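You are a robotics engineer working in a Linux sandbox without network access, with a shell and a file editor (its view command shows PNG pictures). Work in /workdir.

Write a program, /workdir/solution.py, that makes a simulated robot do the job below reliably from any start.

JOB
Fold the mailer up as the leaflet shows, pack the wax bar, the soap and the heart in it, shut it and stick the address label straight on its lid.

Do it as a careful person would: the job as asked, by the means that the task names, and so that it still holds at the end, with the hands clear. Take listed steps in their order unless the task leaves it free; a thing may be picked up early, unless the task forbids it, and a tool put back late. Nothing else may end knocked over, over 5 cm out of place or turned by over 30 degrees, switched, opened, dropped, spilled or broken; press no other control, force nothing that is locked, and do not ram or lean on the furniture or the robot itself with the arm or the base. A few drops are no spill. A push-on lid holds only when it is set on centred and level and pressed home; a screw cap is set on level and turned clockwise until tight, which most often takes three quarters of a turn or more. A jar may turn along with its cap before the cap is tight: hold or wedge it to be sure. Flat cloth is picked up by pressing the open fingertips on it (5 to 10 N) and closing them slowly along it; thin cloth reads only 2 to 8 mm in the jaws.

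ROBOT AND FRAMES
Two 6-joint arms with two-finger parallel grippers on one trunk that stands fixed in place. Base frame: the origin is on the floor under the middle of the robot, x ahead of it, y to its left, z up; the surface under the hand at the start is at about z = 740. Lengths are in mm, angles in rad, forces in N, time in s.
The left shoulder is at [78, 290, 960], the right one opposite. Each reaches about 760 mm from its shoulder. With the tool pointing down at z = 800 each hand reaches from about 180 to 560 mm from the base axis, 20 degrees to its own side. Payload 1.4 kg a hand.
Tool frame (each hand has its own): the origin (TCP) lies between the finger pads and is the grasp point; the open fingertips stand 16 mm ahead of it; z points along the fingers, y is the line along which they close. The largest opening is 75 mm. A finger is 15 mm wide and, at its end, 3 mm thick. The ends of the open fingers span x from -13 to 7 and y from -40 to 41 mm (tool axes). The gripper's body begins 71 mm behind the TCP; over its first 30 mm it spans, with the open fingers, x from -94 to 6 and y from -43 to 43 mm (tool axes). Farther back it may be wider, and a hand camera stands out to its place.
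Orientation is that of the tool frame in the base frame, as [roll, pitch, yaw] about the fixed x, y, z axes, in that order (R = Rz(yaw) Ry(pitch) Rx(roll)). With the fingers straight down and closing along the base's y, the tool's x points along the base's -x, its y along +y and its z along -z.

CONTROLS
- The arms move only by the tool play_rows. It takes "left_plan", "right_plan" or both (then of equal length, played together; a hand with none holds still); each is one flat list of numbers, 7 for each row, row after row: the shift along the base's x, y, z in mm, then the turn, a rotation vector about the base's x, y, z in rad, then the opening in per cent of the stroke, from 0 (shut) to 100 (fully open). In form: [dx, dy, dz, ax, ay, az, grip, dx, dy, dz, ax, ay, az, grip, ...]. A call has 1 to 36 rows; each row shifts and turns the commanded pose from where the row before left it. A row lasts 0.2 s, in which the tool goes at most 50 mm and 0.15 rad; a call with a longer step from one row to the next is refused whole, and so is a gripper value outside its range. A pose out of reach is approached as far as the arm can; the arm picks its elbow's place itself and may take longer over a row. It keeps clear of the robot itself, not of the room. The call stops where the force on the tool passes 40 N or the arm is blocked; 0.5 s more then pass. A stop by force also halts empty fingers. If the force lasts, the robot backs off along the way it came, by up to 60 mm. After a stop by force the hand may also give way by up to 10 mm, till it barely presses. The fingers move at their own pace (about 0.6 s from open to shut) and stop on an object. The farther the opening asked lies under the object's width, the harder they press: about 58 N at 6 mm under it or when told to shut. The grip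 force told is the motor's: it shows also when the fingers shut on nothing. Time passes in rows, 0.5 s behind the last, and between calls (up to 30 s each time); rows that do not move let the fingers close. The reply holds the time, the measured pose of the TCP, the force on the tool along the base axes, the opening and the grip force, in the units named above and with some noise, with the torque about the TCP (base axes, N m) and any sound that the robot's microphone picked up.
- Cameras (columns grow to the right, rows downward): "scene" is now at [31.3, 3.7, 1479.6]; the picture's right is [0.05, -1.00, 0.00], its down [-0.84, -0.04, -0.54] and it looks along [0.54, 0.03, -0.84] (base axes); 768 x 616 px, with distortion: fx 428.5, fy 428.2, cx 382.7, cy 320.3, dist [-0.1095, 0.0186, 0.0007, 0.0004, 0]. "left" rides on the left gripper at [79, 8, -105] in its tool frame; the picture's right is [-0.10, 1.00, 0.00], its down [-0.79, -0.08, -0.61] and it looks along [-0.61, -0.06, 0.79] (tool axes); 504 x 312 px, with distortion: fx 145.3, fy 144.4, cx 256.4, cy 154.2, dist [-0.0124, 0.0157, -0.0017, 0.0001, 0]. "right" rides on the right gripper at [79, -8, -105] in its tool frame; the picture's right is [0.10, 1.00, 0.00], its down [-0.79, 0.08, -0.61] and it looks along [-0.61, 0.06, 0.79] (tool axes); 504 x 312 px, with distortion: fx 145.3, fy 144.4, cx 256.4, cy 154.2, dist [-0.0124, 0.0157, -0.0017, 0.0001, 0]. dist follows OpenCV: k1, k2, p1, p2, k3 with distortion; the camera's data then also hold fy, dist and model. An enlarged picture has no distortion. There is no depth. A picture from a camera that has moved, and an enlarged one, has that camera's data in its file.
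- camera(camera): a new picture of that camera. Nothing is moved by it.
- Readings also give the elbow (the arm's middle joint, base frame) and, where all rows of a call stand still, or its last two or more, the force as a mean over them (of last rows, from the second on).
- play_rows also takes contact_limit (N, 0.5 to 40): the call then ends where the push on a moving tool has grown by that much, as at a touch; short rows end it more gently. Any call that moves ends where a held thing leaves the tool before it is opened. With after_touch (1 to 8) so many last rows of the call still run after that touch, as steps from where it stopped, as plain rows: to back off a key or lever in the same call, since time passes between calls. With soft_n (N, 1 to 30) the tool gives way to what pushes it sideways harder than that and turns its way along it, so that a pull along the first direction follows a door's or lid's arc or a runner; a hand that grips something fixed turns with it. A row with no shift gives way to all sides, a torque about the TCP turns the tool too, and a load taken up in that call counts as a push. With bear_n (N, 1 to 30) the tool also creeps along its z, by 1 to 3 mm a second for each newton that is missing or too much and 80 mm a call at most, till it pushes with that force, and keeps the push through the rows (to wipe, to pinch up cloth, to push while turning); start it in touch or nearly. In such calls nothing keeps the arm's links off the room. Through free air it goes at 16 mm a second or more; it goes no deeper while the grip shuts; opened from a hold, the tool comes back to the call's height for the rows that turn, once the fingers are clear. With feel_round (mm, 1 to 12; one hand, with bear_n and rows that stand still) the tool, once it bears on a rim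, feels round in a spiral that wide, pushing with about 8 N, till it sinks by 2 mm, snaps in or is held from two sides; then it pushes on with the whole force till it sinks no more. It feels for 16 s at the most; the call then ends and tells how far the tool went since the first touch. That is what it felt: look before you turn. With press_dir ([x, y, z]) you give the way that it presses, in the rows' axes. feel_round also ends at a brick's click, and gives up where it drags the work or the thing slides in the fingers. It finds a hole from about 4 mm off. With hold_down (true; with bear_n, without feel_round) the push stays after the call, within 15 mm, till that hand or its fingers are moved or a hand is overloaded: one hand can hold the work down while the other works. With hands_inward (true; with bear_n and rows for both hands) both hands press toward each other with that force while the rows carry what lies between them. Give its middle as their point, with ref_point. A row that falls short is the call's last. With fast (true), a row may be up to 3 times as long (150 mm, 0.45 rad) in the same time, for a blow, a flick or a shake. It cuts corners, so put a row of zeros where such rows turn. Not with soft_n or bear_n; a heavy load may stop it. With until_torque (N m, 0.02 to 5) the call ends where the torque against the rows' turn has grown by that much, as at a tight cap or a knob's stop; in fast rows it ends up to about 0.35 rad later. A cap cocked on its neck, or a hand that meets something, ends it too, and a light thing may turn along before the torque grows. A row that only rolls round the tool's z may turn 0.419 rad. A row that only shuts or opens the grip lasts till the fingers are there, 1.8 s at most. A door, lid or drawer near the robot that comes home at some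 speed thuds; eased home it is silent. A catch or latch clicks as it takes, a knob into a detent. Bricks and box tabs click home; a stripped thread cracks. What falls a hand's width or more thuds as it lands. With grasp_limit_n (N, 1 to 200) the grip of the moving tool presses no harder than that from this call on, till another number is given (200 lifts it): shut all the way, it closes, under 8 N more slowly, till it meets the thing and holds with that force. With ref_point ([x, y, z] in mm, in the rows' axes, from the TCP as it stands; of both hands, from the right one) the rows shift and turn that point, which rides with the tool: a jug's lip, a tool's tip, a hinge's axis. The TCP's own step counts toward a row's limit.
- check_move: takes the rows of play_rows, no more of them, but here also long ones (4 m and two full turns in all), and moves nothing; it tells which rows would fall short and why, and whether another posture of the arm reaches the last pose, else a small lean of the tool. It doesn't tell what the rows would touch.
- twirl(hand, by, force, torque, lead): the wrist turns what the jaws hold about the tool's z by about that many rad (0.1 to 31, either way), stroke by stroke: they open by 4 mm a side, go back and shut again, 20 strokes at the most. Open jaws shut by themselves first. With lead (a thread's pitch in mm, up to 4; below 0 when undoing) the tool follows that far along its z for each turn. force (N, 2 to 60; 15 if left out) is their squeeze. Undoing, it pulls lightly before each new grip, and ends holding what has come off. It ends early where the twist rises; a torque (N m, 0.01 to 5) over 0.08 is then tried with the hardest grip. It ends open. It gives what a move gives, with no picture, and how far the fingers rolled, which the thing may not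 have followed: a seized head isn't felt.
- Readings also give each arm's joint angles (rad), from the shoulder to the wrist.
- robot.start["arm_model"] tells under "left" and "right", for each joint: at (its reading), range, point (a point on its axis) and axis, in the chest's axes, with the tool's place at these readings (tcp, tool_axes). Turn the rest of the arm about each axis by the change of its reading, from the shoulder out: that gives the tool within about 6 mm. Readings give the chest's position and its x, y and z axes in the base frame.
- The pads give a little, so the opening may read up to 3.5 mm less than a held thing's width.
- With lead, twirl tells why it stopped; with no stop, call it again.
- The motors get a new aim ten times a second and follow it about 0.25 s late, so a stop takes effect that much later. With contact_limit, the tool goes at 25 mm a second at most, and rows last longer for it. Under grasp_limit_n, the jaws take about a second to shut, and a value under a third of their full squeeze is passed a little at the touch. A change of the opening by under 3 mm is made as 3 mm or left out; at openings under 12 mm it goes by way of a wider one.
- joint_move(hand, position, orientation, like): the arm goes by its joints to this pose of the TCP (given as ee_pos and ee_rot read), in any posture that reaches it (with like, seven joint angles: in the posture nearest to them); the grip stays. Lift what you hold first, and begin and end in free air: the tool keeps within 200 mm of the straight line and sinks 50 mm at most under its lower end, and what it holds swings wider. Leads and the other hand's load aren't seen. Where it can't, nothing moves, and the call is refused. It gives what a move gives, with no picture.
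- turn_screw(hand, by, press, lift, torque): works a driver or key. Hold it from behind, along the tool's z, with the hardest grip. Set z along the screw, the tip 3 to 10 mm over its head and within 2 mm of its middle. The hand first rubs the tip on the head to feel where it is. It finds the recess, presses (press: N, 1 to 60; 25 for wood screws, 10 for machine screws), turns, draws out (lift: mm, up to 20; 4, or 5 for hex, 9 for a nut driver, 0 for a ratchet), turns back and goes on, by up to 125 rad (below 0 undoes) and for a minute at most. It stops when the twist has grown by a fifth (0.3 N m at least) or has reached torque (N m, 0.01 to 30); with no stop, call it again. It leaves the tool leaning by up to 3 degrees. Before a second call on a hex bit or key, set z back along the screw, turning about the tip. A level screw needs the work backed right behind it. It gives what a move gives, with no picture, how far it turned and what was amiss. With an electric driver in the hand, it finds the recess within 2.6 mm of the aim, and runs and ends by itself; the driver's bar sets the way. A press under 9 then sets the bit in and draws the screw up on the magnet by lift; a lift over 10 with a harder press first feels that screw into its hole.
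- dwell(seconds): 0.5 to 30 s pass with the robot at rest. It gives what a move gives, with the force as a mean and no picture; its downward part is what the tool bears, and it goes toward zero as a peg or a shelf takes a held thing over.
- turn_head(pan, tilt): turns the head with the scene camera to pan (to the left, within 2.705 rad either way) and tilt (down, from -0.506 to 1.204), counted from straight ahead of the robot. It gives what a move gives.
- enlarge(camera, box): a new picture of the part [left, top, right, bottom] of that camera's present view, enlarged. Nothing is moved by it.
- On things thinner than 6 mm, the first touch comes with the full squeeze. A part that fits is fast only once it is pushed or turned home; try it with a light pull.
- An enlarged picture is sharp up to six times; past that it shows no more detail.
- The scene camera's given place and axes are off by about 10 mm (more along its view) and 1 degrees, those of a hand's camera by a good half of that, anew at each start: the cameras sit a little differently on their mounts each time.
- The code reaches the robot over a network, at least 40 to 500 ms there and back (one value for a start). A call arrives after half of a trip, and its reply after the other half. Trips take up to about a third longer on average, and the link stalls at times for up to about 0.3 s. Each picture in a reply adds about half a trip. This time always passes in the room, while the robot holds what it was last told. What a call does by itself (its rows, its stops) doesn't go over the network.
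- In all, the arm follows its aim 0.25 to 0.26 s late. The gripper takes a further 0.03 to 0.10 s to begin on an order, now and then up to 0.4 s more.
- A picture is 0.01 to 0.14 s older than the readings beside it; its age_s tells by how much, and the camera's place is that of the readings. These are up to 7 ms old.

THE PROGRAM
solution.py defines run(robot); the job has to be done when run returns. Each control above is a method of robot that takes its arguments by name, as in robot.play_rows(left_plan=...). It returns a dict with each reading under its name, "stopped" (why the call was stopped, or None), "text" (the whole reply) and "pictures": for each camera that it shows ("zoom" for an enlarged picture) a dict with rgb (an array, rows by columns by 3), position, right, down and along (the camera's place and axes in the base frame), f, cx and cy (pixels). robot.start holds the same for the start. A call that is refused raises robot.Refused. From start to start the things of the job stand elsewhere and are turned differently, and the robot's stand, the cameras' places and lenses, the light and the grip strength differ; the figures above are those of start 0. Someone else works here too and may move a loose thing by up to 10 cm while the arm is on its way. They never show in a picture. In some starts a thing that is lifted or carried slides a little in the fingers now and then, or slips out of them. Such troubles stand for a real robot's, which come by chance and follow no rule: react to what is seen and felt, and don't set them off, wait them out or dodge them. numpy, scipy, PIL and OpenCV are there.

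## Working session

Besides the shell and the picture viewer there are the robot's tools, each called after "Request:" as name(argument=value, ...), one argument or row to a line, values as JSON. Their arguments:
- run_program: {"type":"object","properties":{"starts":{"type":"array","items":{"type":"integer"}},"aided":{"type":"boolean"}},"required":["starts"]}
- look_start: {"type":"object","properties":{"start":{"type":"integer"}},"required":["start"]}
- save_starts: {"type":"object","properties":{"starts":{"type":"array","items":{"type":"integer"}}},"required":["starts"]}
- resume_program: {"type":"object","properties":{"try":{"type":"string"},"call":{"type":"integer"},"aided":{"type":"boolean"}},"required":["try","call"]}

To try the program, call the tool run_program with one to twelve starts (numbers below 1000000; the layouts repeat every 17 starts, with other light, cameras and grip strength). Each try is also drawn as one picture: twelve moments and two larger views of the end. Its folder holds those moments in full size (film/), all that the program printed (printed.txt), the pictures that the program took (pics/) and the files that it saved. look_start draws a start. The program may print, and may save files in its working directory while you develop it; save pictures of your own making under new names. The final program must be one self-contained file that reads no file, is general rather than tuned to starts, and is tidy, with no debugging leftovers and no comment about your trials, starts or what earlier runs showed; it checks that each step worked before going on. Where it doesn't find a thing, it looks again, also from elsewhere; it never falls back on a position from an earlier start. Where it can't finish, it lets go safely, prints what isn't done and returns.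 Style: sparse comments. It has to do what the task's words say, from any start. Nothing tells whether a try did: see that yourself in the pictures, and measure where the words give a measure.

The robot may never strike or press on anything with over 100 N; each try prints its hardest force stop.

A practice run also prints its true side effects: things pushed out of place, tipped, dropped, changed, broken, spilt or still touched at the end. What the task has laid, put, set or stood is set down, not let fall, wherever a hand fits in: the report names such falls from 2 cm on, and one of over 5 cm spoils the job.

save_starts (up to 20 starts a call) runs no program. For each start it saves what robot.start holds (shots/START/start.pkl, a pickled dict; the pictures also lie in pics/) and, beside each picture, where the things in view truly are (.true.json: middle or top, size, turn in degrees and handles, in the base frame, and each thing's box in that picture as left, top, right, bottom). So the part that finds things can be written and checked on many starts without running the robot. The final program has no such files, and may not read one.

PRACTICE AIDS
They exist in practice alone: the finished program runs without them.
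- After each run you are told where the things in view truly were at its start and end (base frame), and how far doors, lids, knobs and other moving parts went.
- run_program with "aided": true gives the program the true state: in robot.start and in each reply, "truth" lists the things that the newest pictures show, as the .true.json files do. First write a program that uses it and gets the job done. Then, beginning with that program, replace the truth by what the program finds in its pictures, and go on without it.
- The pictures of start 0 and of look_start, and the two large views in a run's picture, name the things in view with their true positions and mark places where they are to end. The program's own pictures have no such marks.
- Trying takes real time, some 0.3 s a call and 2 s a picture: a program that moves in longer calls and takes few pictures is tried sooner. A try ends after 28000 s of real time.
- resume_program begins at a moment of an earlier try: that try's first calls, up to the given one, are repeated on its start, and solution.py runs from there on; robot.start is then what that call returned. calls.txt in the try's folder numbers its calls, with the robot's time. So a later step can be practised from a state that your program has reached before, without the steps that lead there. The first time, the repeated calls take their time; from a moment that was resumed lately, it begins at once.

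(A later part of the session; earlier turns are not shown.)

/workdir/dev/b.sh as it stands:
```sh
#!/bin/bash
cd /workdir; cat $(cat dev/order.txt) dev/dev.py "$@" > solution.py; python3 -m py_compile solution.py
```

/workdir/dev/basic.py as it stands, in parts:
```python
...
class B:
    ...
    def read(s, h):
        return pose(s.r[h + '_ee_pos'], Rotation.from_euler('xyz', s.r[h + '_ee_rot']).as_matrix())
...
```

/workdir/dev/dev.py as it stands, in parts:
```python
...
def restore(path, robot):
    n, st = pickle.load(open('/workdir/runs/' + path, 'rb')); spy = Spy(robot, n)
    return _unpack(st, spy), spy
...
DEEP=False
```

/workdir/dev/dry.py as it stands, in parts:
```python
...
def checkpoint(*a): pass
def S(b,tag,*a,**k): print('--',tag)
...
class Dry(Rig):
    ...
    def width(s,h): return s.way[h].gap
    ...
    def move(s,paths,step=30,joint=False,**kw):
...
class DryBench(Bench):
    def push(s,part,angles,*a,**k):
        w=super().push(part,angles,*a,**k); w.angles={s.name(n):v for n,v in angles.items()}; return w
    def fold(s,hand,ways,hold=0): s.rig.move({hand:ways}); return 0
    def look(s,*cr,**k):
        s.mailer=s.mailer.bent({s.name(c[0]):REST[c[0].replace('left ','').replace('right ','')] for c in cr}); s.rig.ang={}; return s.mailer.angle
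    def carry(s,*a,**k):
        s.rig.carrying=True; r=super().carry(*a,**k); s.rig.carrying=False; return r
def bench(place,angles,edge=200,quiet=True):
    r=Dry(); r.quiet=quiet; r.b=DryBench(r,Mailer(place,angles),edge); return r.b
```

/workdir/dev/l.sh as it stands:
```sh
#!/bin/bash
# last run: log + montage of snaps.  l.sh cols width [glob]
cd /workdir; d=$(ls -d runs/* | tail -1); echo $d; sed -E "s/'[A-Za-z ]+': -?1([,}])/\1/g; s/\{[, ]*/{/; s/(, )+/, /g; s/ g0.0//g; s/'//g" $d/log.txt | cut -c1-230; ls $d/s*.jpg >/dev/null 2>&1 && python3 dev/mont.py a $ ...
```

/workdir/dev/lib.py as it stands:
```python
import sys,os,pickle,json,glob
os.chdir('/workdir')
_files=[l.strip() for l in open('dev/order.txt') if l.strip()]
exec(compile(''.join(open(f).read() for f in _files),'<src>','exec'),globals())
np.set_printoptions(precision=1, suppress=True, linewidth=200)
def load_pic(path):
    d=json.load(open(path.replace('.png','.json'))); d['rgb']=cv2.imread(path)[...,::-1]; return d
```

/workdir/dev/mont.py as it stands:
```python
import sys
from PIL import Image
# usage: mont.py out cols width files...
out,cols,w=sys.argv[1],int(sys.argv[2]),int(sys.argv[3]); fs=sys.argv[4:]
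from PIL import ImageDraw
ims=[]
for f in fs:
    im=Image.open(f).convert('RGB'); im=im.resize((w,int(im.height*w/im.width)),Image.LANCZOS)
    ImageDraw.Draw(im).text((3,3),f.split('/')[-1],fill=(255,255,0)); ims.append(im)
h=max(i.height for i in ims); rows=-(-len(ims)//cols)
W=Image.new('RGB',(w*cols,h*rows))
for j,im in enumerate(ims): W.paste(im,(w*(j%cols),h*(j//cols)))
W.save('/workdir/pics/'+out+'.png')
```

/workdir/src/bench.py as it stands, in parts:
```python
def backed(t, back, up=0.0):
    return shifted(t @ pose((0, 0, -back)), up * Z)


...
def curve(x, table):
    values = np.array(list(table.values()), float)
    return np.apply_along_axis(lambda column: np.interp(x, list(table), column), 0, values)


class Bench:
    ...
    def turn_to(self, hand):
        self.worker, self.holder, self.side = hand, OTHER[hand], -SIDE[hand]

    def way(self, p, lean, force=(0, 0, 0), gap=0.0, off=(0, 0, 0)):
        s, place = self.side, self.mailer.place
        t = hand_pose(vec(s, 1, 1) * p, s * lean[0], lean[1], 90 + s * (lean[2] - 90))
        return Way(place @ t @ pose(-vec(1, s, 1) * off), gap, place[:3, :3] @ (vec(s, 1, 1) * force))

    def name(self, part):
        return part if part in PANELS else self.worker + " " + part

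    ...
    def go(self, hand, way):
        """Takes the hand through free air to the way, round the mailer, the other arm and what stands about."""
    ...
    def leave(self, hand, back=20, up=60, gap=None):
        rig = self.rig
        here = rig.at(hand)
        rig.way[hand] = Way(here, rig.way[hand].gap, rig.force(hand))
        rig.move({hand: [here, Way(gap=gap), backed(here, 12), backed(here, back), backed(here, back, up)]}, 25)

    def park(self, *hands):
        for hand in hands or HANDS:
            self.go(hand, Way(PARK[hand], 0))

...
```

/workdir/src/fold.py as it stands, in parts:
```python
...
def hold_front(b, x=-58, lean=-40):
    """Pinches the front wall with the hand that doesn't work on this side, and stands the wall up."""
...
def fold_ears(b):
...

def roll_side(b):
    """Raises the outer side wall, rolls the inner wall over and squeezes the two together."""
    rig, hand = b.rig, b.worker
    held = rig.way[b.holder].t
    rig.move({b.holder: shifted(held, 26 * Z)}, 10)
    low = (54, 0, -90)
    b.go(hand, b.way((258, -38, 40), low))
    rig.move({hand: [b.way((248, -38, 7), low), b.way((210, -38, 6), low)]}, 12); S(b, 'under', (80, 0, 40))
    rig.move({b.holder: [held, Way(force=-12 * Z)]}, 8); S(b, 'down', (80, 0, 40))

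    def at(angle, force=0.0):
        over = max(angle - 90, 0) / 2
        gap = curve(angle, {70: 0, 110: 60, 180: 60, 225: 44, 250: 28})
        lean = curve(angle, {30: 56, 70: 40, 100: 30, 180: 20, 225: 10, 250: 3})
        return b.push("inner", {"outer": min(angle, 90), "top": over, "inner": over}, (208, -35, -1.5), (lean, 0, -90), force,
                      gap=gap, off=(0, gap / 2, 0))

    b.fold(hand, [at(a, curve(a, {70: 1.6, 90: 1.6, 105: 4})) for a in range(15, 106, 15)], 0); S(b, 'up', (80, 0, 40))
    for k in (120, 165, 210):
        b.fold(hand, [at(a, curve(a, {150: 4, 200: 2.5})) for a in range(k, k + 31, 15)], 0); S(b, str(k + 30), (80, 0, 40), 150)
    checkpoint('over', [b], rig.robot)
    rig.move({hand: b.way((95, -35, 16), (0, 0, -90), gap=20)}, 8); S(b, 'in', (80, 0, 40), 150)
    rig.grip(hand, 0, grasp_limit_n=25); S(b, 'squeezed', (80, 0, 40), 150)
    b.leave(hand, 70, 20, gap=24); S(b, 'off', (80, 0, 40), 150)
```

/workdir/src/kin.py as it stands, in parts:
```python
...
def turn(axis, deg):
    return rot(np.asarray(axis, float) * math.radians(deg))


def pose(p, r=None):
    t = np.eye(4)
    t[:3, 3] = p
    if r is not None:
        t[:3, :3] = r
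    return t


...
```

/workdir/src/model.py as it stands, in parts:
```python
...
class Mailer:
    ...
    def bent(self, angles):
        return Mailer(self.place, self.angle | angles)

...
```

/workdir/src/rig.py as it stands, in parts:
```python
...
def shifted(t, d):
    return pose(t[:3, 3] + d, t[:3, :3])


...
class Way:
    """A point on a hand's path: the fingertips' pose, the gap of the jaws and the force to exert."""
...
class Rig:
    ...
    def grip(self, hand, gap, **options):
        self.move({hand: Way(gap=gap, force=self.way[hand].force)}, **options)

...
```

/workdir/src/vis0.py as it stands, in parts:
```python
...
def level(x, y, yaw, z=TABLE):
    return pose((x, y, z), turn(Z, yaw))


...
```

```bash
cd /workdir; dev/l.sh 4 400
```

```text
runs/047_start4
195 pushed L[-59.7 -61.9  36.6] e[-2.9 -1.2 -1.7] f[ 0.3  0.  -8.1] g2.9 R[73.2 61.6 38.4] e[ 1.2  1.4 -2.3] f[ 0.2 -2.4 -0. ]
196   snap 0  RbackE=94 front=92 back=92 RfrontE=95 @=(408, 49, 746, -89, 4)
look 0.89 [394.4 127.8 -90.4] front=79.5 back=78.4 lid=-0.4 tuck=-0.4 RfrontE=95.1 RbackE=92.0 front=80 back=78 @=(404, 130, 741, -90, 0)
CHECKPOINT S0 call 205 t 339.2
go right 2 0.0
208 under L[-24.3 -60.   62.8] e[-4.3  0.9 -1.5] f[ 1.1 -0.  -0.2] g2.7 R[215.5 -35.3   2.5] e[ 5.5  2.7 -3.5] f[-2.7 -0.1 -0.6]
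209   snap 2  front=75 back=74 @=(404, 134, 756, -90, 12)
210 down L[-24.5 -62.7  35.1] e[-4.5 -1.8 -3.2] f[ -0.   -0.4 -11.2] g2.7 R[214.6 -35.7   2.7] e[ 4.6  2.3 -3.3] f[-2.3 -0.  -0.3]
211   snap 3  front=87 Rinner=2 Rtop=3 Router=5 @=(402, 134, 742, -89, 0)
213 fold Rinner=8 Rtop=8 Router=12 R[203.7 -34.5  29.4] e[-1.3  0.5  2.4] f[-0.3  0.   1.1]
215 fold Router=23 @=(402, 135, 742, -89, 0) R[191.7 -34.3  55.5] e[-3.   0.7  1.7] f[ 1.1 -0.2  1.3]
217 fold Router=38 R[174.8 -33.8  77.9] e[-3.1  1.2  0.9] f[ 0.6 -0.1  1.3]
219 fold Router=53 R[152.3 -34.1  95. ] e[-3.3  0.9  0. ] f[ 0.4 -0.1  1.2]
221 fold Rinner=6 Router=69 R[129.5 -34.9 105.2] e[-2.9  0.1  0.9] f[-0.2 -0.   0.2] g7.2
223 fold Router=85 R[108.8 -34.9 104.6] e[-4.8  0.1  1.8] f[-0.2 -0.   0.1] g30.0
225 fold Rinner=8 Rtop=10 Router=90 R[102.8 -35.3 100.9] e[-9.9 -0.3  3.4] f[-1.2  0.  -0.6] g52.9
225 up L[-24.3 -63.1  35.1] e[-4.3 -2.1 -3.2] f[ -0.   -0.3 -11.2] g2.7 R[102.8 -35.3 100.9] e[-9.9 -0.3  3.4] f[-1.2  0.  -0.6] g52.9
226   snap 4  
228 fold Rinner=13 Rtop=17 R[ 95.5 -35.   96.3] e[-10.2  -0.    3.2] f[-1.   0.1 -1.2] g59.8
230 fold Rtop=28 @=(402, 135, 741, -89, 0) R[ 87.5 -35.3  90.8] e[-9.  -0.3  2.8] f[-0.6  0.4 -2.7] g59.8
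232 fold Rtop=43 @=(402, 135, 742, -89, 0) R[ 84.4 -35.8  79.6] e[-4.8 -0.8 -1.1] f[ 0.4  0.2 -2.8] g59.8
232 150 L[-24.3 -63.1  35.1] e[-4.3 -2.1 -3.2] f[ -0.   -0.3 -11.2] g2.7 R[ 84.4 -35.8  79.6] e[-4.8 -0.8 -1.1] f[ 0.4  0.2 -2.8] g59.8
233   snap 5  
235 fold Rtop=57 RbackE=98 @=(402, 135, 741, -89, 0) R[ 79.1 -35.9  70.8] e[-5.  -0.9 -0.9] f[ 0.5  0.2 -2.3] g59.8
237 fold Rtop=64 Rinner=16 RbackE=100 R[ 78.  -35.   64.8] e[-3.7  0.   3. ] f[ 0.7  0.3 -3.8] g60.0
239 fold Rtop=59 Rinner=37 RbackE=97 R[ 76.5 -34.9  58.3] e[-3.3  0.1  5.1] f[ 1.   0.4 -4.3] g54.3
239 195 L[-24.3 -63.1  35.1] e[-4.3 -2.1 -3.2] f[ -0.1  -0.4 -11.1] g2.7 R[ 76.5 -34.9  58.3] e[-3.3  0.1  5.1] f[ 1.   0.4 -4.3] g54.3
240   snap 6  
242 fold Rtop=49 Rinner=66 RbackE=93 R[ 78.2 -35.1  49.9] e[-2.1 -0.1  5.2] f[ 0.7  0.3 -3.9] g48.4
244 fold Rtop=46 Rinner=77 Router=88 RbackE=90 R[ 80.5 -34.9  46.7] e[-2.9  0.1  9.7] f[ 1.5  0.4 -5. ] g45.6
246 fold Rtop=42 Rinner=89 R[ 79.7 -34.2  45.8] e[-6.6  0.8 14.5] f[ 2.1  0.5 -5.9] g34.0
246 240 L[-24.1 -63.1  35. ] e[-4.1 -2.1 -3.3] f[ -0.2  -0.4 -11. ] g2.7 R[ 79.7 -34.2  45.8] e[-6.6  0.8 14.5] f[ 2.1  0.5 -5.9] g34.0
247   snap 7  
CHECKPOINT over call 247 t 375.0
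248 in L[-24.1 -63.1  35. ] e[-4.1 -2.1 -3.3] f[ -0.2  -0.4 -11. ] g2.7 R[ 81.3 -36.6  43.3] e[-13.7  -1.6  27.3] f[-0.3  1.1 -8.4] g24.9
249   snap 8  Rtop=34 Rinner=110 @=(402, 134, 741, -89, 0)
250 squeezed L[-24.2 -63.1  35. ] e[-4.2 -2.1 -3.3] f[ -0.2  -0.4 -11. ] g2.7 R[ 81.4 -36.5  43.7] e[-13.6  -1.5  27.7] f[-0.4  1.2 -8.6] g25.1
251   snap 9  
   STOP 252 stopped in row 8 (right hand): the held thing left the tool; the commanded pose is now the measured one
252 off L[-19.1 -59.2  39.3] e[0.9 1.8 1. ] f[ -0.8  -0.4 -12. ] g2.7 R[ 83.1 -33.6 105.2] e[ 1.6 -1.5  1.3] f[0. 0. 0.] g23.1
253   snap 10  Rinner=61 Rtop=32 Router=51 @=(405, 132, 743, -89, 1)
CHECKPOINT S1 call 253 t 381.2
```

View /workdir/pics/a.png

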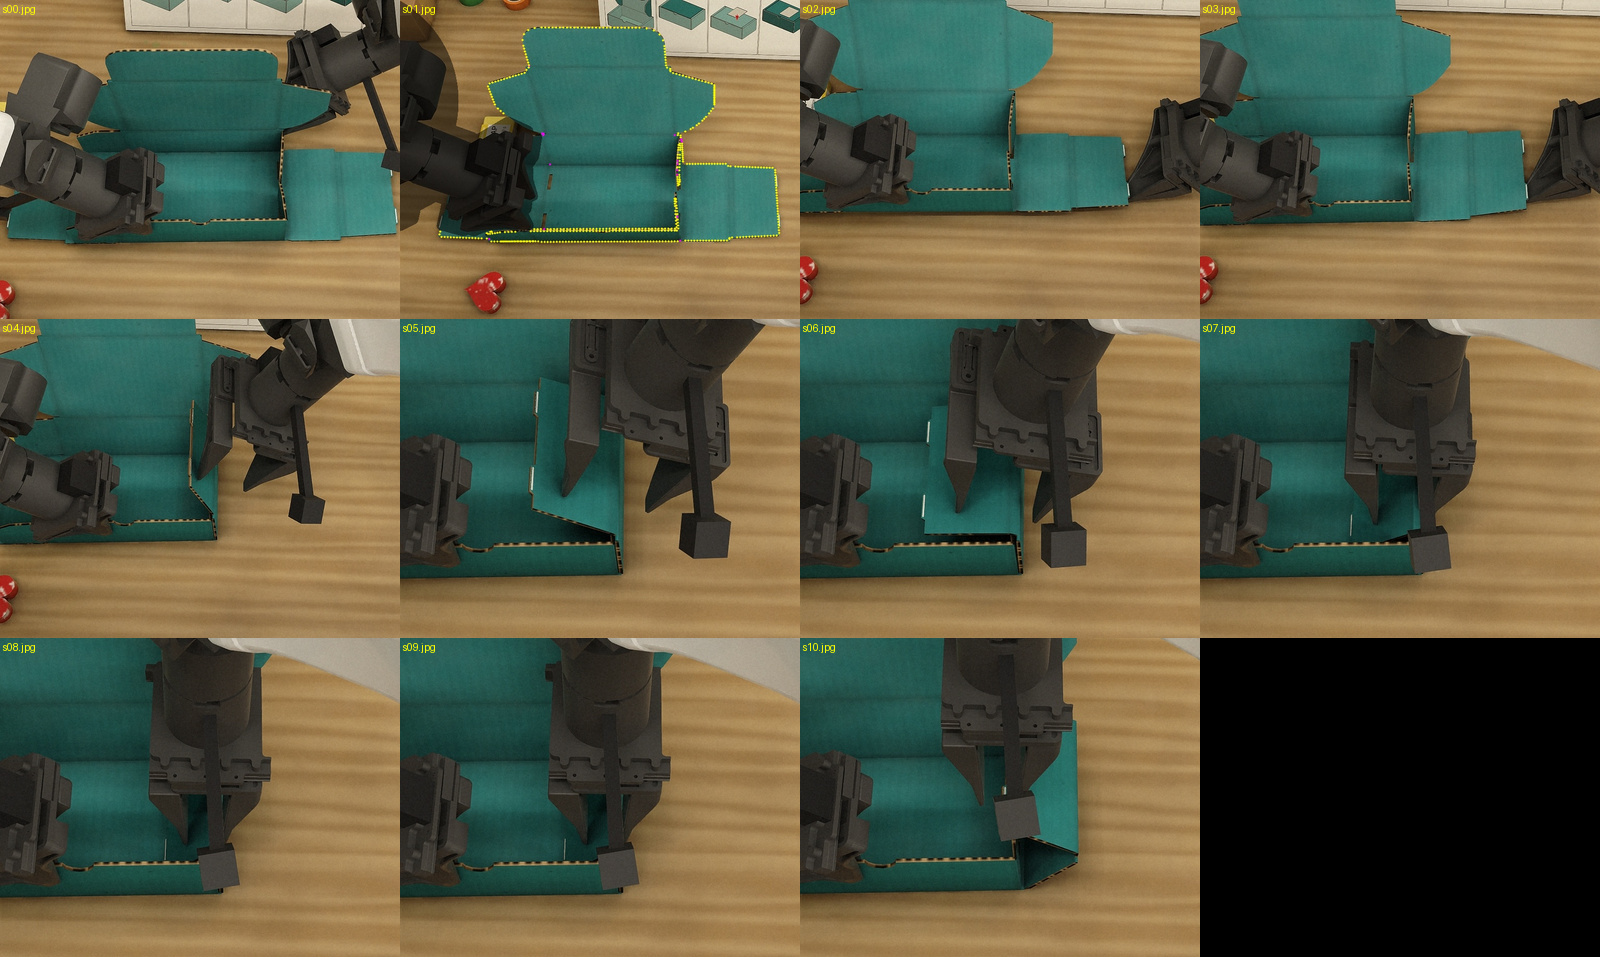

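```bash
cd /workdir; grep -v snap runs/035_start4/log.txt | cut -c1-150 | head -30; grep -v snap runs/034_start4/log.txt | cut -c1-150 | head -20
```

```text
77 138 L[-30.4  24.5  31.9] e[-0.4 -3.  -1.8] f[ 0.2 -7.3 -8. ] g0.0
133.8 [('back wall', 139.8), ('lid', -2.6), ('left back ear', -10.4)] [([385.0, -31.0, 741.0], -1.0, 0)]
79 rest L[-31.7 120.1  48.6] e[-1.7  0.1 -1.4] f[0.2 0.3 0.6] g0.0
138.4 [('back wall', 78.3), ('lid', -0.6), ('left back ear', -1.0), ('tuck flap', -0.1)] [([385.0, -31.0, 741.0], -1.0, 0)]
CHECKPOINT B2 call 81 t 141.2
84 65 L[-29.4 146.1 196.4] e[ 0.6 -1.  -1.1] f[-0.1  0.5  0.7] g0.0
153.9 [('tuck flap', -0.1), ('lid', -0.6), ('back wall', 65.2), ('left back ear', -1.0)] [([385.0, -31.0, 741.0], -1.0, 0)]
86 rest L[-31.   48.1 216.9] e[-1.  -0.4  0.8] f[-0.1 -0.  -0.3] g0.0
155.9 [('back wall', 65.2), ('tuck flap', -0.1), ('lid', -0.6), ('left back ear', -1.0)] [([385.0, -31.0, 741.0], -1.0, 0)]
89 50 L[-30.2 193.  168.1] e[-0.2 -1.9  0.1] f[ 0.2  0.2 -0.1] g0.0
167.3 [('tuck flap', -0.1), ('lid', -1.0), ('back wall', 50.7), ('left back ear', -1.0)] [([385.0, -31.0, 741.0], -1.0, 0)]
91 rest L[-31.6  47.8 215.3] e[-1.6 -0.7 -0.8] f[-0.   0.1  0.2] g0.0
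169.9 [('back wall', 57.2), ('tuck flap', -0.1), ('left back ear', -1.0), ('lid', -1.0)] [([385.0, -31.0, 741.0], -1.0, 0)]
94 35 L[-29.9 231.3 126.4] e[ 0.1 -2.1 -0.7] f[-0.3  0.2  0.7] g0.0
181.9 [('tuck flap', -0.1), ('lid', -2.2), ('back wall', 36.2), ('left back ear', -1.0)] [([385.0, -31.0, 741.0], -1.0, 0)]
96 rest L[-32.2  47.4 213.9] e[-2.2 -1.1 -2.2] f[-0.1  0.3  0.8] g0.0
185.1 [('back wall', 47.4), ('left back ear', -1.0), ('lid', -2.1), ('tuck flap', -0.1)] [([385.0, -31.0, 741.0], -1.0, 0)]
99 20 L[-30.4 256.5  77.6] e[-0.4 -3.6 -0.1] f[-0.1  0.4  0.3] g0.0
197.8 [('tuck flap', -0.1), ('lid', -2.3), ('back wall', 21.4), ('left back ear', -1.0)] [([385.0, -31.0, 741.0], -1.0, 0)]
101 rest L[-31.1  48.2 216.6] e[-1.1 -0.3  0.5] f[ 0.1  0.2 -0.2] g0.0
201.6 [('back wall', 29.8), ('left back ear', -1.0), ('right back ear', -1.0)] [([385.0, -31.0, 741.0], -1.0, 0)]
76 112 L[-30.3  46.7  44.5] e[-0.3  1.8  0.3] f[-0.1 -2.2 -1.2] g0.0
127.8 [('back wall', 108.2), ('lid', 0.2), ('tuck flap', 1.2)] [([385.0, -31.0, 741.0], -1.0, 0)]
78 (118, 2.5) L[-30.1  41.9  42.9] e[-0.1  1.4  0.4] f[ 0.  -2.6 -1.6] g0.0
129.2 [('back wall', 114.9), ('lid', 0.2), ('tuck flap', 1.2)] [([385.0, -31.0, 741.0], -1.0, 0)]
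80 (124, 3) L[-30.3  36.6  40.4] e[-0.3  0.2  0.1] f[-0.  -2.6 -1.7] g0.0
130.5 [('back wall', 122.2), ('lid', 0.2), ('tuck flap', 1.2)] [([385.0, -31.0, 741.0], -1.0, 0)]
82 (130, 3) L[-30.2  32.6  38. ] e[-0.2  0.2  0.3] f[-0.1 -2.2 -1.9] g0.0
131.8 [('back wall', 128.5), ('lid', 0.2), ('tuck flap', 1.2)] [([385.0, -31.0, 741.0], -1.0, 0)]
84 (130, 6) L[-29.9  27.9  34.8] e[ 0.1 -4.4 -2.9] f[ 0.1 -3.8 -2.4] g0.0
132.9 [('back wall', 134.9), ('lid', 0.2), ('left back ear', -1.1), ('tuck flap', 1.2), ('right back ear', -1.1)] [([385.0, -31.0, 741.0], -1.0, 0)]
86 (130, 9) L[-30.1  26.3  34. ] e[-0.1 -6.1 -3.8] f[ 0.1 -5.7 -3.8] g0.0
134.1 [('back wall', 136.4), ('lid', 0.2), ('left back ear', -3.5), ('tuck flap', 1.2)] [([385.0, -31.0, 741.0], -1.0, 0)]
88 dwell L[-30.1  26.3  34. ] e[-0.1 -6.1 -3.8] f[ 0.1 -5.7 -3.8] g0.0
145.0 [('back wall', 137.1), ('lid', 0.2), ('left back ear', -4.8), ('tuck flap', 1.2)] [([385.0, -31.0, 741.0], -1.0, 0)]
90 rest L[-31.3 120.   48.1] e[-1.3  0.  -1.9] f[0.1 0.8 0.2] g0.0
149.2 [('back wall', 78.8), ('lid', 0.2), ('left back ear', -1.3), ('tuck flap', 1.2)] [([385.0, -31.0, 741.0], -1.0, 0)]
92 later L[-31.3 120.   48.1] e[-1.3  0.  -1.9] f[0.1 0.8 0.2] g0.0
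180.1 [('back wall', 78.8), ('lid', 0.2), ('left back ear', -1.3), ('tuck flap', 1.2)] [([385.0, -31.0, 741.0], -1.0, 0)]
```

```bash
cd /workdir
python3 - <<'E'
s=open('src/fold.py').read()
s=s[:s.index('def roll_side(b):')]+'''def side_way(b, outer, over, force=0.0):
    """The inner finger on the side flap, with the outer wall at one angle and the inner wall turned on from it by another."""
    total = outer + over
    gap = curve(total, {70: 0, 110: 60, 180: 60, 225: 44, 250: 28})
    lean = curve(total, {30: 56, 70: 40, 100: 30, 180: 20, 225: 10, 250: 3})
    top = min(0.7 * over, 90)
    return b.push("inner", {"outer": outer, "top": top, "inner": over - top}, (208, -35, -1.5), (lean, 0, -90), force,
                  gap=gap, off=(0, gap / 2, 0))


def raise_side(b):
    """Raises the outer side wall and breaks the creases at its top."""
    rig, hand = b.rig, b.worker
    held = rig.way[b.holder].t
    rig.move({b.holder: shifted(pose(held[:3, 3], turn(b.mailer.place[:3, 1], -6 * b.side) @ held[:3, :3]), 22 * Z)}, 10)
    low = (54, 0, -90)
    b.go(hand, b.way((255, -38, 40), low))
    rig.move({hand: [b.way((246, -38, 8), low), b.way((212, -38, 7), low)]}, 12); S(b, 'under', (80, 0, 40))
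    rig.move({b.holder: [held, Way(force=-12 * Z)]}, 8); S(b, 'down', (80, 0, 40))
    b.fold(hand, [side_way(b, a, 10, 1.5) for a in range(10, 91, 16)] + [side_way(b, 90, a, 3) for a in range(25, 101, 15)], 2)
    S(b, 'up', (80, 0, 40))
    back = [side_way(b, *a) for a in ((90, 80), (80, 55), (60, 35), (35, 25))]
    rig.move({hand: back + [shifted(back[-1].t, 60 * Z)]}, 14); S(b, 'rest', (80, 0, 40))


def press_ears(b):
    """Bears on the tips of both ears of the other side, which stands the front and back walls upright."""
    rig, hand = b.rig, b.holder

    def at(z, force=0):
        return b.way((-72, -8, z), (-56, 0, -90), (0, 0, -force))

    b.go(hand, at(85))
    rig.move({hand: [at(60), at(44, 2), at(42, 8)]}, 8); S(b, 'ears', (0, 0, 40))


def roll_side(b):
    """Rolls the inner wall over and squeezes it against the outer one."""
    rig, hand, a = b.rig, b.worker, b.mailer.angle
    outer, over = a[b.name("outer")], a[b.name("top")] + a[b.name("inner")]
    before = side_way(b, outer - 12, over)
    b.go(hand, Way(backed(before.t, 15, 30), before.gap))
    rig.move({hand: [before, side_way(b, 70, over, 0.5), side_way(b, 90, over + 10, 1)]}, 10)
    b.fold(hand, [side_way(b, 90, a, curve(a, {60: 1.5, 90: 3})) for a in np.arange(160, over + 10, -15)[::-1]], 0); S(b, 'over', (80, 0, 40), 150)
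    checkpoint('over', [b], rig.robot)
    rig.move({hand: b.way((95, -35, 16), (0, 0, -90), gap=20)}, 8); S(b, 'in', (80, 0, 40), 150)
    rig.grip(hand, 0, grasp_limit_n=25); S(b, 'squeezed', (80, 0, 40), 150)
    b.leave(hand, 70, 20, gap=rig.width(hand) + 14); S(b, 'off', (80, 0, 40), 150)
'''
open('src/fold.py','w').write(s)
E
cat > dev/e20.py <<'E'
def run(robot):
    global DEEP
    (b,),robot=restore('045_start4/cp_E1.pkl',robot); rig=b.rig
    b.leave(L,30,40,gap=36); b.park(L); b.look(('front',70,100),('back',55,90))
    b.turn_to(L); hold_front(b); b.rig.move({R:Way(force=-8*Z)}); b.look(('front',70,100))
    fold_ears(b); b.carry(R,level(400,0,-90)); b.leave(R,30,40,gap=36);  b.look(('front',70,100),('back',55,90))
    checkpoint('E2',[b],robot)
    hold_front(b,-20); b.look(('front',70,100)); DEEP=True
    raise_side(b); b.leave(R,30,40,gap=36); b.park(); b.look(('outer',20,90),('top',0,90),('inner',0,90),('front',70,100),('back',55,90))
    checkpoint('S0',[b],robot)
    press_ears(b); roll_side(b)
    checkpoint('S1',[b],robot)
E
cat > dev/d1.py <<'E'
exec(open('/workdir/dev/dry.py').read())
b=bench(level(400,0,-90),{'back':75,'front':79,'right front ear':95,'right back ear':95,'left front ear':95,'left back ear':95}); rig=b.rig
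b.turn_to(L); hold_front(b,-20); raise_side(b); b.leave(R,30,40,gap=36); b.park()
b.mailer=b.mailer.bent({'left outer':45,'left top':25,'left inner':15,'front':88,'back':88}); rig.ang={}; press_ears(b); roll_side(b)
E
python3 dev/d1.py | sed 's/R:front -4//' | grep -E -- "^--|-[0-9]+(,|$)" | cut -c1-150; dev/b.sh dev/e20.py
```

```text
R[ 20 -61  38] q[ 36  25 127  -1  60 -47]  R:front -8
R[ 20 -61  60] q[ 34  21 130  -3  54 -47]  R:front -3
-- under
-- down
L[-205  -35   25] q[ -9  47 108  38  35 -16]  L:left inner -6, 
L[-195  -35   54] q[ -7  40 111  38  36 -11]  L:left inner -5, 
L[-176  -35   78] q[ -2  32 113  37  42  -2]  L:left inner -4, 
L[-152  -35   97] q[  5  27 113  37  49   6]  , L:left inner -1
L[-132  -35  102] q[ 10  25 111  37  55  12]  , L:left inner -2
L[-113  -35  100] q[ 15  25 109  37  61  18]  , L:left inner -1
-- up
L[-176  -35   76] q[ -1  31 113  36  46  -1]  , L:left inner -1
-- rest
R[72 -8 85] q[ 12  37 110  16  35  20] J R:right wing -22
R[72 -8 60] q[ 12  41 111  12  35  20]  R:right wing -22
R[72 -8 44] q[ 12  43 111   9  35  20]  R:right wing -22, R:right back ear -4, R:right front ear -3
R[72 -8 42] q[ 12  44 111   9  35  20]  R:right wing -21, R:right back ear -6, R:right front ear -3
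-- ears
L[-180  -35  119] q[  1  24 109  46  51   1] J R:right wing -21, R:right back ear -6, R:right front ear -3
L[-171  -35   78] q[  2  29 113  36  51   3]  R:right wing -21, R:right back ear -6, R:right front ear -3
L[-134  -35   91] q[ 13  25 110  37  62  14]  R:right wing -21, R:right back ear -6, L:left inner -5, R:right front ear -3, L:left wing -3
L[-93 -35  85] q[ 20  28 107  36  66  22]  R:right wing -21, R:right back ear -6, L:left wing -5, L:lid -4, R:right front ear -3
L[-90 -35  83] q[ 21  28 107  36  67  23]  R:right wing -21, R:right back ear -6, L:left wing -5, L:lid -4, L:tuck -3
L[-84 -35  74] q[ 23  30 106  35  69  24]  R:right wing -21, R:right back ear -6, L:left wing -5, L:lid -4, L:tuck -3
L[-81 -35  64] q[ 24  31 105  35  71  25]  R:right wing -21, L:left wing -6, R:right back ear -6, L:lid -5, R:right front ear -3
L[-79 -35  54] q[ 25  33 104  35  74  26]  R:right wing -21, L:left wing -6, R:right back ear -6, L:lid -5, R:right front ear -3
L[-79 -35  45] q[ 27  35 102  36  77  27]  R:right wing -21, L:left wing -6, R:right back ear -6, L:lid -5, R:right front ear -3
L[-82 -35  37] q[ 28  37 101  37  80  28]  R:right wing -21, L:left wing -6, L:lid -6, R:right back ear -6, R:right front ear -3
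L[-85 -35  31] q[29 38 99 39 84 29]  R:right wing -21, L:left wing -6, L:lid -6, R:right back ear -6, R:right front ear -3
L[-89 -35  27] q[30 40 97 41 87 30]  R:right wing -21, L:left wing -6, L:lid -6, R:right back ear -6, R:right front ear -3
-- over
L[-95 -35  16] q[30 42 96 42 90 30]  R:right wing -21, L:left wing -7, L:lid -7, R:right back ear -6, L:left inner -5
-- in
L[-95 -35  16] q[30 42 96 42 90 30]  R:right wing -21, L:left inner -11, L:left outer -10, L:left top -10, L:left front ear -9
-- squeezed
L[-95 -35  16] q[30 42 96 42 90 30]  R:right wing -21, L:left inner -11, L:left outer -10, L:left top -10, L:left front ear -9
L[-95 -35  16] q[30 42 96 42 90 30]  R:right wing -21, L:left inner -7, L:left wing -7, L:lid -7, R:right back ear -6
L[-95 -35  28] q[30 40 96 44 90 30]  R:right wing -21, L:left wing -7, L:lid -7, R:right back ear -6, L:left inner -5
L[-95 -35  86] q[30 35 91 54 90 30]  R:right wing -21, R:right back ear -6, L:lid -5, L:left wing -5, L:tuck -3
L[-95 -35 106] q[30 33 89 58 90 30]  R:right wing -21, R:right back ear -6, L:left wing -4, L:lid -4, L:tuck -3
-- off
```

```bash
cd /workdir; python3 - <<'E'
s=open('src/fold.py').read()
s=s.replace("(208, -35, -1.5), (lean, 0, -90), force,","(208, -35, -1.5), (lean, curve(total, {60: 0, 120: -10}), -90), force,")
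s=s.replace("b.way((95, -35, 16), (0, 0, -90), gap=20)","b.way((95, -35, 16), (0, -10, -90), gap=20)")
a=s.index('def press_ears'); b=s.index('def roll_side')
s=s[:a]+'''def press_ears(b):
    """Bears on both ears of the other side and draws them together, which stands the front and back walls upright."""
    rig, hand = b.rig, b.holder

    def at(z, gap, force=0):
        return b.way((-76, 2, z), (-50, 0, 180), (0, 0, -force), gap)

    b.go(hand, at(85, 72))
    rig.move({hand: [at(66, 72), at(56, 72, 5)]}, 8); S(b, 'ears', (0, 0, 40))
    rig.move({hand: [at(56 - k, 72 - 6 * k, 6) for k in range(1, 7)]}, 8); S(b, 'ears', (0, 0, 40))


'''+s[b:]
open('src/fold.py','w').write(s)
E
python3 dev/d1.py | sed 's/R:front -4//' | grep -E -- "^--|-[0-9]+(,|$)" | cut -c1-150 | tail -n +12 | awk 'NR%2'; dev/b.sh dev/e20.py
```

```text
-- rest
R[76  2 66] q[ 18  28 117  14  43 -63]  R:right wing -7, R:lid -7, R:tuck -6
-- ears
R[76  2 54] q[ 18  30 118  12  43 -63]  R:right back ear -3, R:right front ear -3, R:right wing -2, R:lid -2
R[76  2 52] q[ 18  30 118  11  43 -63]  R:right back ear -3, R:right front ear -2
R[76  2 50] q[ 18  30 118  11  43 -63]  R:right back ear -2, R:right front ear -2
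L[-180  -35  119] q[  1  22 112  43  51   2] J R:right back ear -2, R:right front ear -2
L[-134  -34   91] q[ 13  19 120  26  64  17]  L:left inner -4, R:right back ear -2, R:right front ear -2
L[-90 -34  83] q[ 23  21 118  22  72  26]  R:right back ear -2, R:right front ear -2
L[-81 -34  64] q[ 26  24 117  21  76  28]  R:right back ear -2, R:right front ear -2
L[-79 -34  45] q[ 29  28 114  22  82  30]  R:right back ear -2, R:right front ear -2
L[-85 -35  31] q[ 31  31 111  25  89  31]  R:right back ear -2, R:right front ear -2
-- over
-- in
-- squeezed
L[-95 -35  16] q[ 33  35 108  28  95  33]  L:left inner -6, L:left top -4, L:left outer -3, L:left front ear -3, R:right back ear -2
L[-95 -47  85] q[ 34  25 106  41  96  34]  R:right back ear -2, R:right front ear -2
-- off
```

Request:
resume_program(
  try="runs/045_start4",
  call=192,
  aided=true,
)

```text
start 4: the program ran to its end; ended at 497 s after 125 calls; force stops 0; side effects: order box right front ear is still touched; order box right back ear is still touched; picture: runs/048_start4/film.png
truly, at the start (base frame, mm): mailer middle [386.0, -65.0, 741.0], turned -15.0 degrees; wax bar middle [228.0, 450.0, 748.0], turned -87.0 degrees; mailer inside top [387.0, -61.0, 743.0], turned -15.0 degrees; soap middle [506.0, 306.0, 748.0], turned 0.0 degrees; heart middle [272.0, 283.0, 748.0], turned 176.0 degrees; address label middle [385.0, -379.0, 815.0], turned -63.0 degrees; mailer front wall middle [364.0, -153.0, 741.0], turned to 0.0 degrees (shut 90.0, open 0.0); mailer left lid wing middle [325.0, 137.0, 741.0], turned to 0.0 degrees (shut 90.0, open 0.0); mailer left front ear middle [247.0, -121.0, 741.0], turned to -0.0 degrees (shut 90.0, open 0.0); mailer left outer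 wall middle [261.0, -33.0, 741.0], turned to -0.0 degrees (shut 90.0, open 0.0); mailer tuck flap middle [453.0, 191.0, 741.0], turned to -0.0 degrees (shut 90.0, open 0.0); mailer left wall top middle [227.0, -24.0, 741.0], turned to 0.0 degrees (shut 90.0, open 0.0); mailer lid middle [431.0, 109.0, 741.0], turned to -0.0 degrees (shut 90.0, open 0.0); mailer back wall middle [409.0, 23.0, 741.0], turned to -0.0 degrees (shut 90.0, open 0.0); mailer left inner wall middle [194.0, -15.0, 741.0], turned to 0.0 degrees (shut 90.0, open 0.0); mailer left back ear middle [291.0, 52.0, 741.0], turned to 0.0 degrees (shut 90.0, open 0.0)
truly, at the end (base frame, mm): mailer middle [411.0, 5.0, 741.0], turned -88.0 degrees; wax bar middle [228.0, 450.0, 748.0], turned -87.0 degrees; mailer inside top [415.0, 6.0, 743.0], turned -88.0 degrees; soap middle [506.0, 306.0, 748.0], turned 0.0 degrees; heart middle [272.0, 283.0, 748.0], turned 176.0 degrees; address label middle [385.0, -379.0, 815.0], turned -63.0 degrees; mailer right front ear middle [382.0, -91.0, 772.0], turned to 88.3 degrees (shut 90.0, open 0.0); mailer right back ear middle [446.0, -89.0, 771.0], turned to 89.3 degrees (shut 90.0, open 0.0); mailer right outer wall middle [416.0, -124.0, 742.0], turned to 0.6 degrees (shut 90.0, open 0.0); mailer right lid wing middle [472.0, -103.0, 863.0], turned to 0.0 degrees (shut 90.0, open 0.0); mailer right wall top middle [417.0, -159.0, 742.0], turned to 0.1 degrees (shut 90.0, open 0.0); mailer left inner wall middle [407.0, 121.0, 819.0], turned to 56.7 degrees (shut 90.0, open 0.0); mailer back wall middle [469.0, 7.0, 773.0], turned to 91.3 degrees (shut 90.0, open 0.0); mailer front wall middle [352.0, 3.0, 773.0], turned to 89.7 degrees (shut 90.0, open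 0.0); mailer left lid wing middle [465.0, 118.0, 863.0], turned to -1.1 degrees (shut 90.0, open 0.0); mailer lid middle [468.0, 7.0, 862.0], turned to -0.5 degrees (shut 90.0, open 0.0)
truly, parts that move: mailer front wall turns from 90 (shut) to 0 (open) degrees: 0 at the start, 0 to 89.7 on the way, 89.7 at the end; mailer left lid wing turns from 90 (shut) to 0 (open) degrees: 0 at the start, -1.1 to 0 on the way, -1.1 at the end; mailer left front ear turns from 90 (shut) to 0 (open) degrees: -0 at the start, -1.2 to 163.4 on the way, 97.1 at the end; mailer left outer wall turns from 90 (shut) to 0 (open) degrees: -0 at the start, -0 to 90.6 on the way, 90.6 at the end; mailer tuck flap turns from 90 (shut) to 0 (open) degrees: -0 at the start, -0 to 0.3 on the way, 0.3 at the end; mailer left wall top turns from 90 (shut) to 0 (open) degrees: 0 at the start, 0 to 57.6 on the way, 17.7 at the end; mailer lid turns from 90 (shut) to 0 (open) degrees: -0 at the start, -0.5 to 0.4 on the way, -0.5 at the end; mailer back wall turns from 90 (shut) to 0 (open) degrees: -0 at the start, -0 to 91.3 on the way, 91.3 at the end
```

```bash
cd /workdir; dev/l.sh 5 360 's[012][0-9]' | cut -c1-200; python3 dev/mont.py a 4 400 $(ls $(ls -d runs/*|tail -1)/s*.jpg | tail -12)
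```

```text
runs/048_start4
look 0.9 [399.4 46.6 -89.9] front=79.5 back=66.5 lid=-0.4 tuck=-0.4 RfrontE=95.1 RbackE=92.0 @=(410, 48, 741, -89, 0)
look 0.9 [399.8 46.3 -89.8] front=86.4 back=66.5 lid=-0.4 tuck=-0.4 RfrontE=95.1 RbackE=92.0 RfrontE=95 front=87 RbackE=94 back=66
215 front ear L[-58.3 -43.6  35.7] e[-2.  -0.1  0.3] f[ 1.1 -0.7 -0.6] R[ 58.1 -60.3  36.1] e[ 0.6  1.1 -2.2] f[ 0.9 -0.5 -6.5] g2.9
216   snap 2  LfrontE=163 @=(413, 46, 741, -90, 0)
217 rest L[-118.7  -23.8   99. ] e[-1.3 -2.7 -0.4] f[ 1.   0.8 -0.7] R[ 58.  -60.5  36.1] e[ 0.4  0.9 -2.2] f[ 1.1 -0.4 -6.5] g2.9
218   snap 3  LfrontE=95 @=(412, 46, 741, -90, 0)
go left 6 0.0
232 back ear L[-55.2  52.7  33.2] e[-1.7  0.4  0.6] f[ 1.2  1.5 -1.6] R[ 58.5 -60.8  36.1] e[ 0.9  0.6 -2.2] f[ 0.8 -0.4 -6.7] g2.9
233   snap 4  LbackE=158 back=63 @=(411, 47, 741, -89, 0)
234 rest L[-119.2   25.2  104.4] e[-0.9  0.7  0.3] f[ 0.6  0.5 -0.4] R[ 58.5 -60.8  36.1] e[ 0.9  0.6 -2.2] f[ 0.8 -0.4 -6.7] g2.9
235   snap 5  LbackE=92
look 0.9 [400.2 44.7 -89.8] front=86.4 back=64.3 lid=-0.4 tuck=-0.4 LfrontE=96.1 LbackE=92.6 RfrontE=95.1 RbackE=92.0 
look 0.95 [399.0 3.0 -89.1] front=79.7 back=64.4 lid=-0.4 tuck=-0.4 LfrontE=96.1 LbackE=92.6 RfrontE=95.1 RbackE=92.0 front=80 @=(410, 5, 742, -89, 0)
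CHECKPOINT E2 call 240 t 398.7
look 0.94 [403.3 5.6 -89.0] front=86.2 back=64.4 lid=-0.4 tuck=-0.4 LfrontE=96.1 LbackE=92.6 RfrontE=95.1 RbackE=92.0 front=85 @=(413, 8, 743, -88, 1)
248 under L[-212.2  -38.7    7.7] e[-0.2 -0.7  0.7] f[ 0.4  0.2 -0.3] R[ 25.6 -64.8  56.2] e[ 3.2  0.6 -4.1] f[ 0.2 -0.5  1.6] g2.7
249   snap 9  front=81 Router=4 @=(411, 6, 757, -88, 8)
250 down L[-212.3  -38.8    7.5] e[-0.3 -0.8  0.5] f[ 0.3  0.2 -0.3] R[ 21.3 -66.9  36.4] e[-1.2 -1.6 -1.9] f[  1.3  -0.2 -10.4] g2.7
251   snap 10  front=87 Linner=3 Ltop=3 Louter=6 Router=1 @=(411, 4, 742, -88, 0)
253 fold Linner=6 Ltop=7 Louter=12 @=(411, 4, 741, -88, 0) L[-206.   -37.2   29.1] e[-0.7 -2.2  3.9] f[ 2.3  1.  -0.5]
255 fold Linner=9 Ltop=10 Louter=23 L[-192.8  -36.4   57. ] e[ 1.8 -1.4  3.2] f[0.6 0.3 0.2]
257 fold Linner=7 Ltop=8 Louter=38 L[-176.8  -35.6   79. ] e[-0.4 -0.6  0.7] f[ 1.  -0.1  0.3]
259 fold Louter=55 @=(411, 4, 742, -88, 0) L[-151.3  -35.3   97.6] e[ 0.8 -0.3  0.7] f[ 0.7 -0.1  0.2]
261 fold Louter=72 L[-130.9  -35.1  104.2] e[ 1.4 -0.4  2.3] f[ 1.2  0.1 -0.8] g20.8
263 fold Louter=88 L[-111.6  -35.6  101.4] e[ 1.2 -1.3  1.7] f[ 1.1  0.3 -1.1] g44.7
265 fold Linner=10 Ltop=12 Louter=91 @=(411, 4, 741, -88, 0) L[-105.8  -35.1   95.2] e[ 2.6 -1.3  1. ] f[ 1.5  0.1 -1.4] g59.4
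267 fold Linner=13 Ltop=22 L[-97.2 -35.5  90.7] e[ 1.3 -1.7  1.1] f[ 1.4  0.3 -2.6] g59.5
269 fold Ltop=38 LbackE=96 L[-87.7 -35.2  83.1] e[ 2.6 -1.3  0.4] f[ 0.7  0.5 -2.5] g59.5
271 fold Ltop=51 LbackE=99 L[-82.7 -35.1  75.3] e[ 1.6 -1.2  1.5] f[ 0.5  0.5 -3.6] g59.5
273 fold Ltop=54 Linner=25 L[-79.7 -35.1  67. ] e[ 1.2 -1.1  3.3] f[ 0.2  0.8 -5.1] g59.5
275 fold Ltop=45 Linner=54 LbackE=97 L[-79.3 -35.5  57.3] e[-0.4 -1.2  3.2] f[-0.4  0.9 -5.4] g56.7
276 up L[-79.3 -35.5  57.2] e[-0.4 -1.2  3.1] f[-0.4  0.8 -5.3] g56.7 R[ 21.3 -67.1  36.3] e[-1.1 -1.8 -2. ] f[  1.3  -0.3 -10.4] g2.7
277   snap 11  
278 rest L[-176.4  -37.   137.4] e[ 0.1 -2.   1.4] f[ 0.5  0.3 -0.5] g22.1 R[ 21.4 -67.2  36.3] e[-1.1 -1.9 -2. ] f[  1.4  -0.3 -10.4] g2.7
279   snap 12  Linner=29 Ltop=26 Louter=51
look 0.79 [400.2 4.0 -88.8] front=79.5 back=64.7 lid=-0.4 tuck=-0.4 LfrontE=96.1 LbackE=92.6 Louter=75.3 Ltop=3.9 Linner=2.1 RfrontE=95.1 RbackE=92.0 @=(411, 6, 741, -88, 0)
CHECKPOINT S0 call 283 t 453.9
go right 6 0.0
285 ears L[-449.4 -153.2  221.2] e[-0.3 -2.   1.2] f[ 0.1 -0.  -0.7] R[74.1 -0.1 61.8] e[-1.9 -2.1  5.8] f[-1.8  0.9 -7.1] g71.4
286   snap 14  RbackE=99 front=80 back=67 @=(411, 6, 742, -88, 0)
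287 ears L[-449.4 -153.2  221.3] e[-0.3 -2.   1.3] f[ 0.1 -0.  -0.8] R[72.4 -4.7 52.9] e[-3.6 -6.7  2.9] f[-0.3  1.1 -7.1] g42.0
288   snap 15  RfrontE=92 RbackE=96 front=87 back=82 @=(411, 6, 741, -88, 0)
292 fold Linner=34 Ltop=33 Louter=70 LbackE=92 L[-103.3  -35.8   95.6] e[ 5.1 -2.   1.5] f[-0.   0.3 -0.3] g59.8
294 fold Linner=38 Ltop=37 L[-95.8 -35.9  89. ] e[ 2.7 -2.1 -0.6] f[-0.4  0.1 -0.2] g59.8
296 fold Linner=41 Ltop=41 Louter=74 L[-89.  -35.8  82.3] e[ 1.3 -1.9 -0.4] f[-0.1  0.4 -1. ] g59.8
298 fold Linner=43 Ltop=43 Louter=77 L[-84.1 -34.8  76.1] e[ 0.2 -0.8  2.4] f[ 0.9  0.7 -3.5] g59.8
300 fold  L[-82.9 -34.6  74.9] e[-2.  -0.5 11.2] f[ 3.5  1.6 -9.9] g59.7
302 fold Ltop=45 Louter=80 L[-82.  -34.9  72.7] e[-3.1 -0.7 18.7] f[  4.9   2.5 -15. ] g56.5
304 fold Linner=48 Ltop=50 Louter=77 L[-87.7 -34.9  69.1] e[-8.8 -0.4 24.2] f[  5.8   2.7 -18.9] g50.4
306 fold Linner=55 Ltop=58 Louter=68 L[-99.1 -35.   63.6] e[-17.6  -0.4  27.1] f[  5.8   2.7 -21.3] g46.0
308 fold Ltop=45 Linner=69 RbackE=94 Louter=73 LbackE=102 L[-97.  -35.1  63.8] e[-12.1  -0.3  32.8] f[  5.    2.9 -22.4] g39.1
310 fold Ltop=41 Linner=73 RfrontE=90 Louter=76 LbackE=107 L[-95.3 -34.5  63.9] e[-6.2  0.5 36.7] f[  3.1   2.7 -22.3] g35.7
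310 over L[-95.3 -34.5  63.9] e[-6.2  0.5 36.7] f[  3.1   2.7 -22.3] g35.7 R[74.7 -2.2 50.2] e[-1.3 -4.2  0.2] f[-0.4  0.6 -6.2] g35.5
311   snap 16  
CHECKPOINT over call 311 t 484.6
312 in L[-93.6 -35.7  64.2] e[ 1.4 -0.7 48.2] f[  4.7   4.8 -26.7] g30.4 R[75.5 -1.  49.7] e[-0.5 -3.  -0.3] f[-0.4  0.3 -5.9] g35.5
313   snap 17  Ltop=35 Linner=79 RbackE=90 Louter=82 LbackE=117
314 squeezed L[-90.1 -35.5  65. ] e[ 4.9 -0.5 49. ] f[  4.5   5.  -26.9] g17.8 R[76.1 -0.  49.3] e[ 0.1 -2.  -0.7] f[-0.6  0.3 -5.8] g35.4
315   snap 18  Ltop=18 RfrontE=88 Linner=98 LfrontE=97 Louter=91 LbackE=126 @=(411, 5, 741, -88, 0)
316 off L[-92.8 -49.7 154. ] e[-0.9 -2.   0.1] f[ 0.   0.1 -0.2] g31.8 R[75.7 -0.5 49.5] e[-0.3 -2.5 -0.5] f[-0.5  0.3 -5.8] g35.5
317   snap 19  Linner=57 back=91 front=90
CHECKPOINT S1 call 317 t 497.0
```

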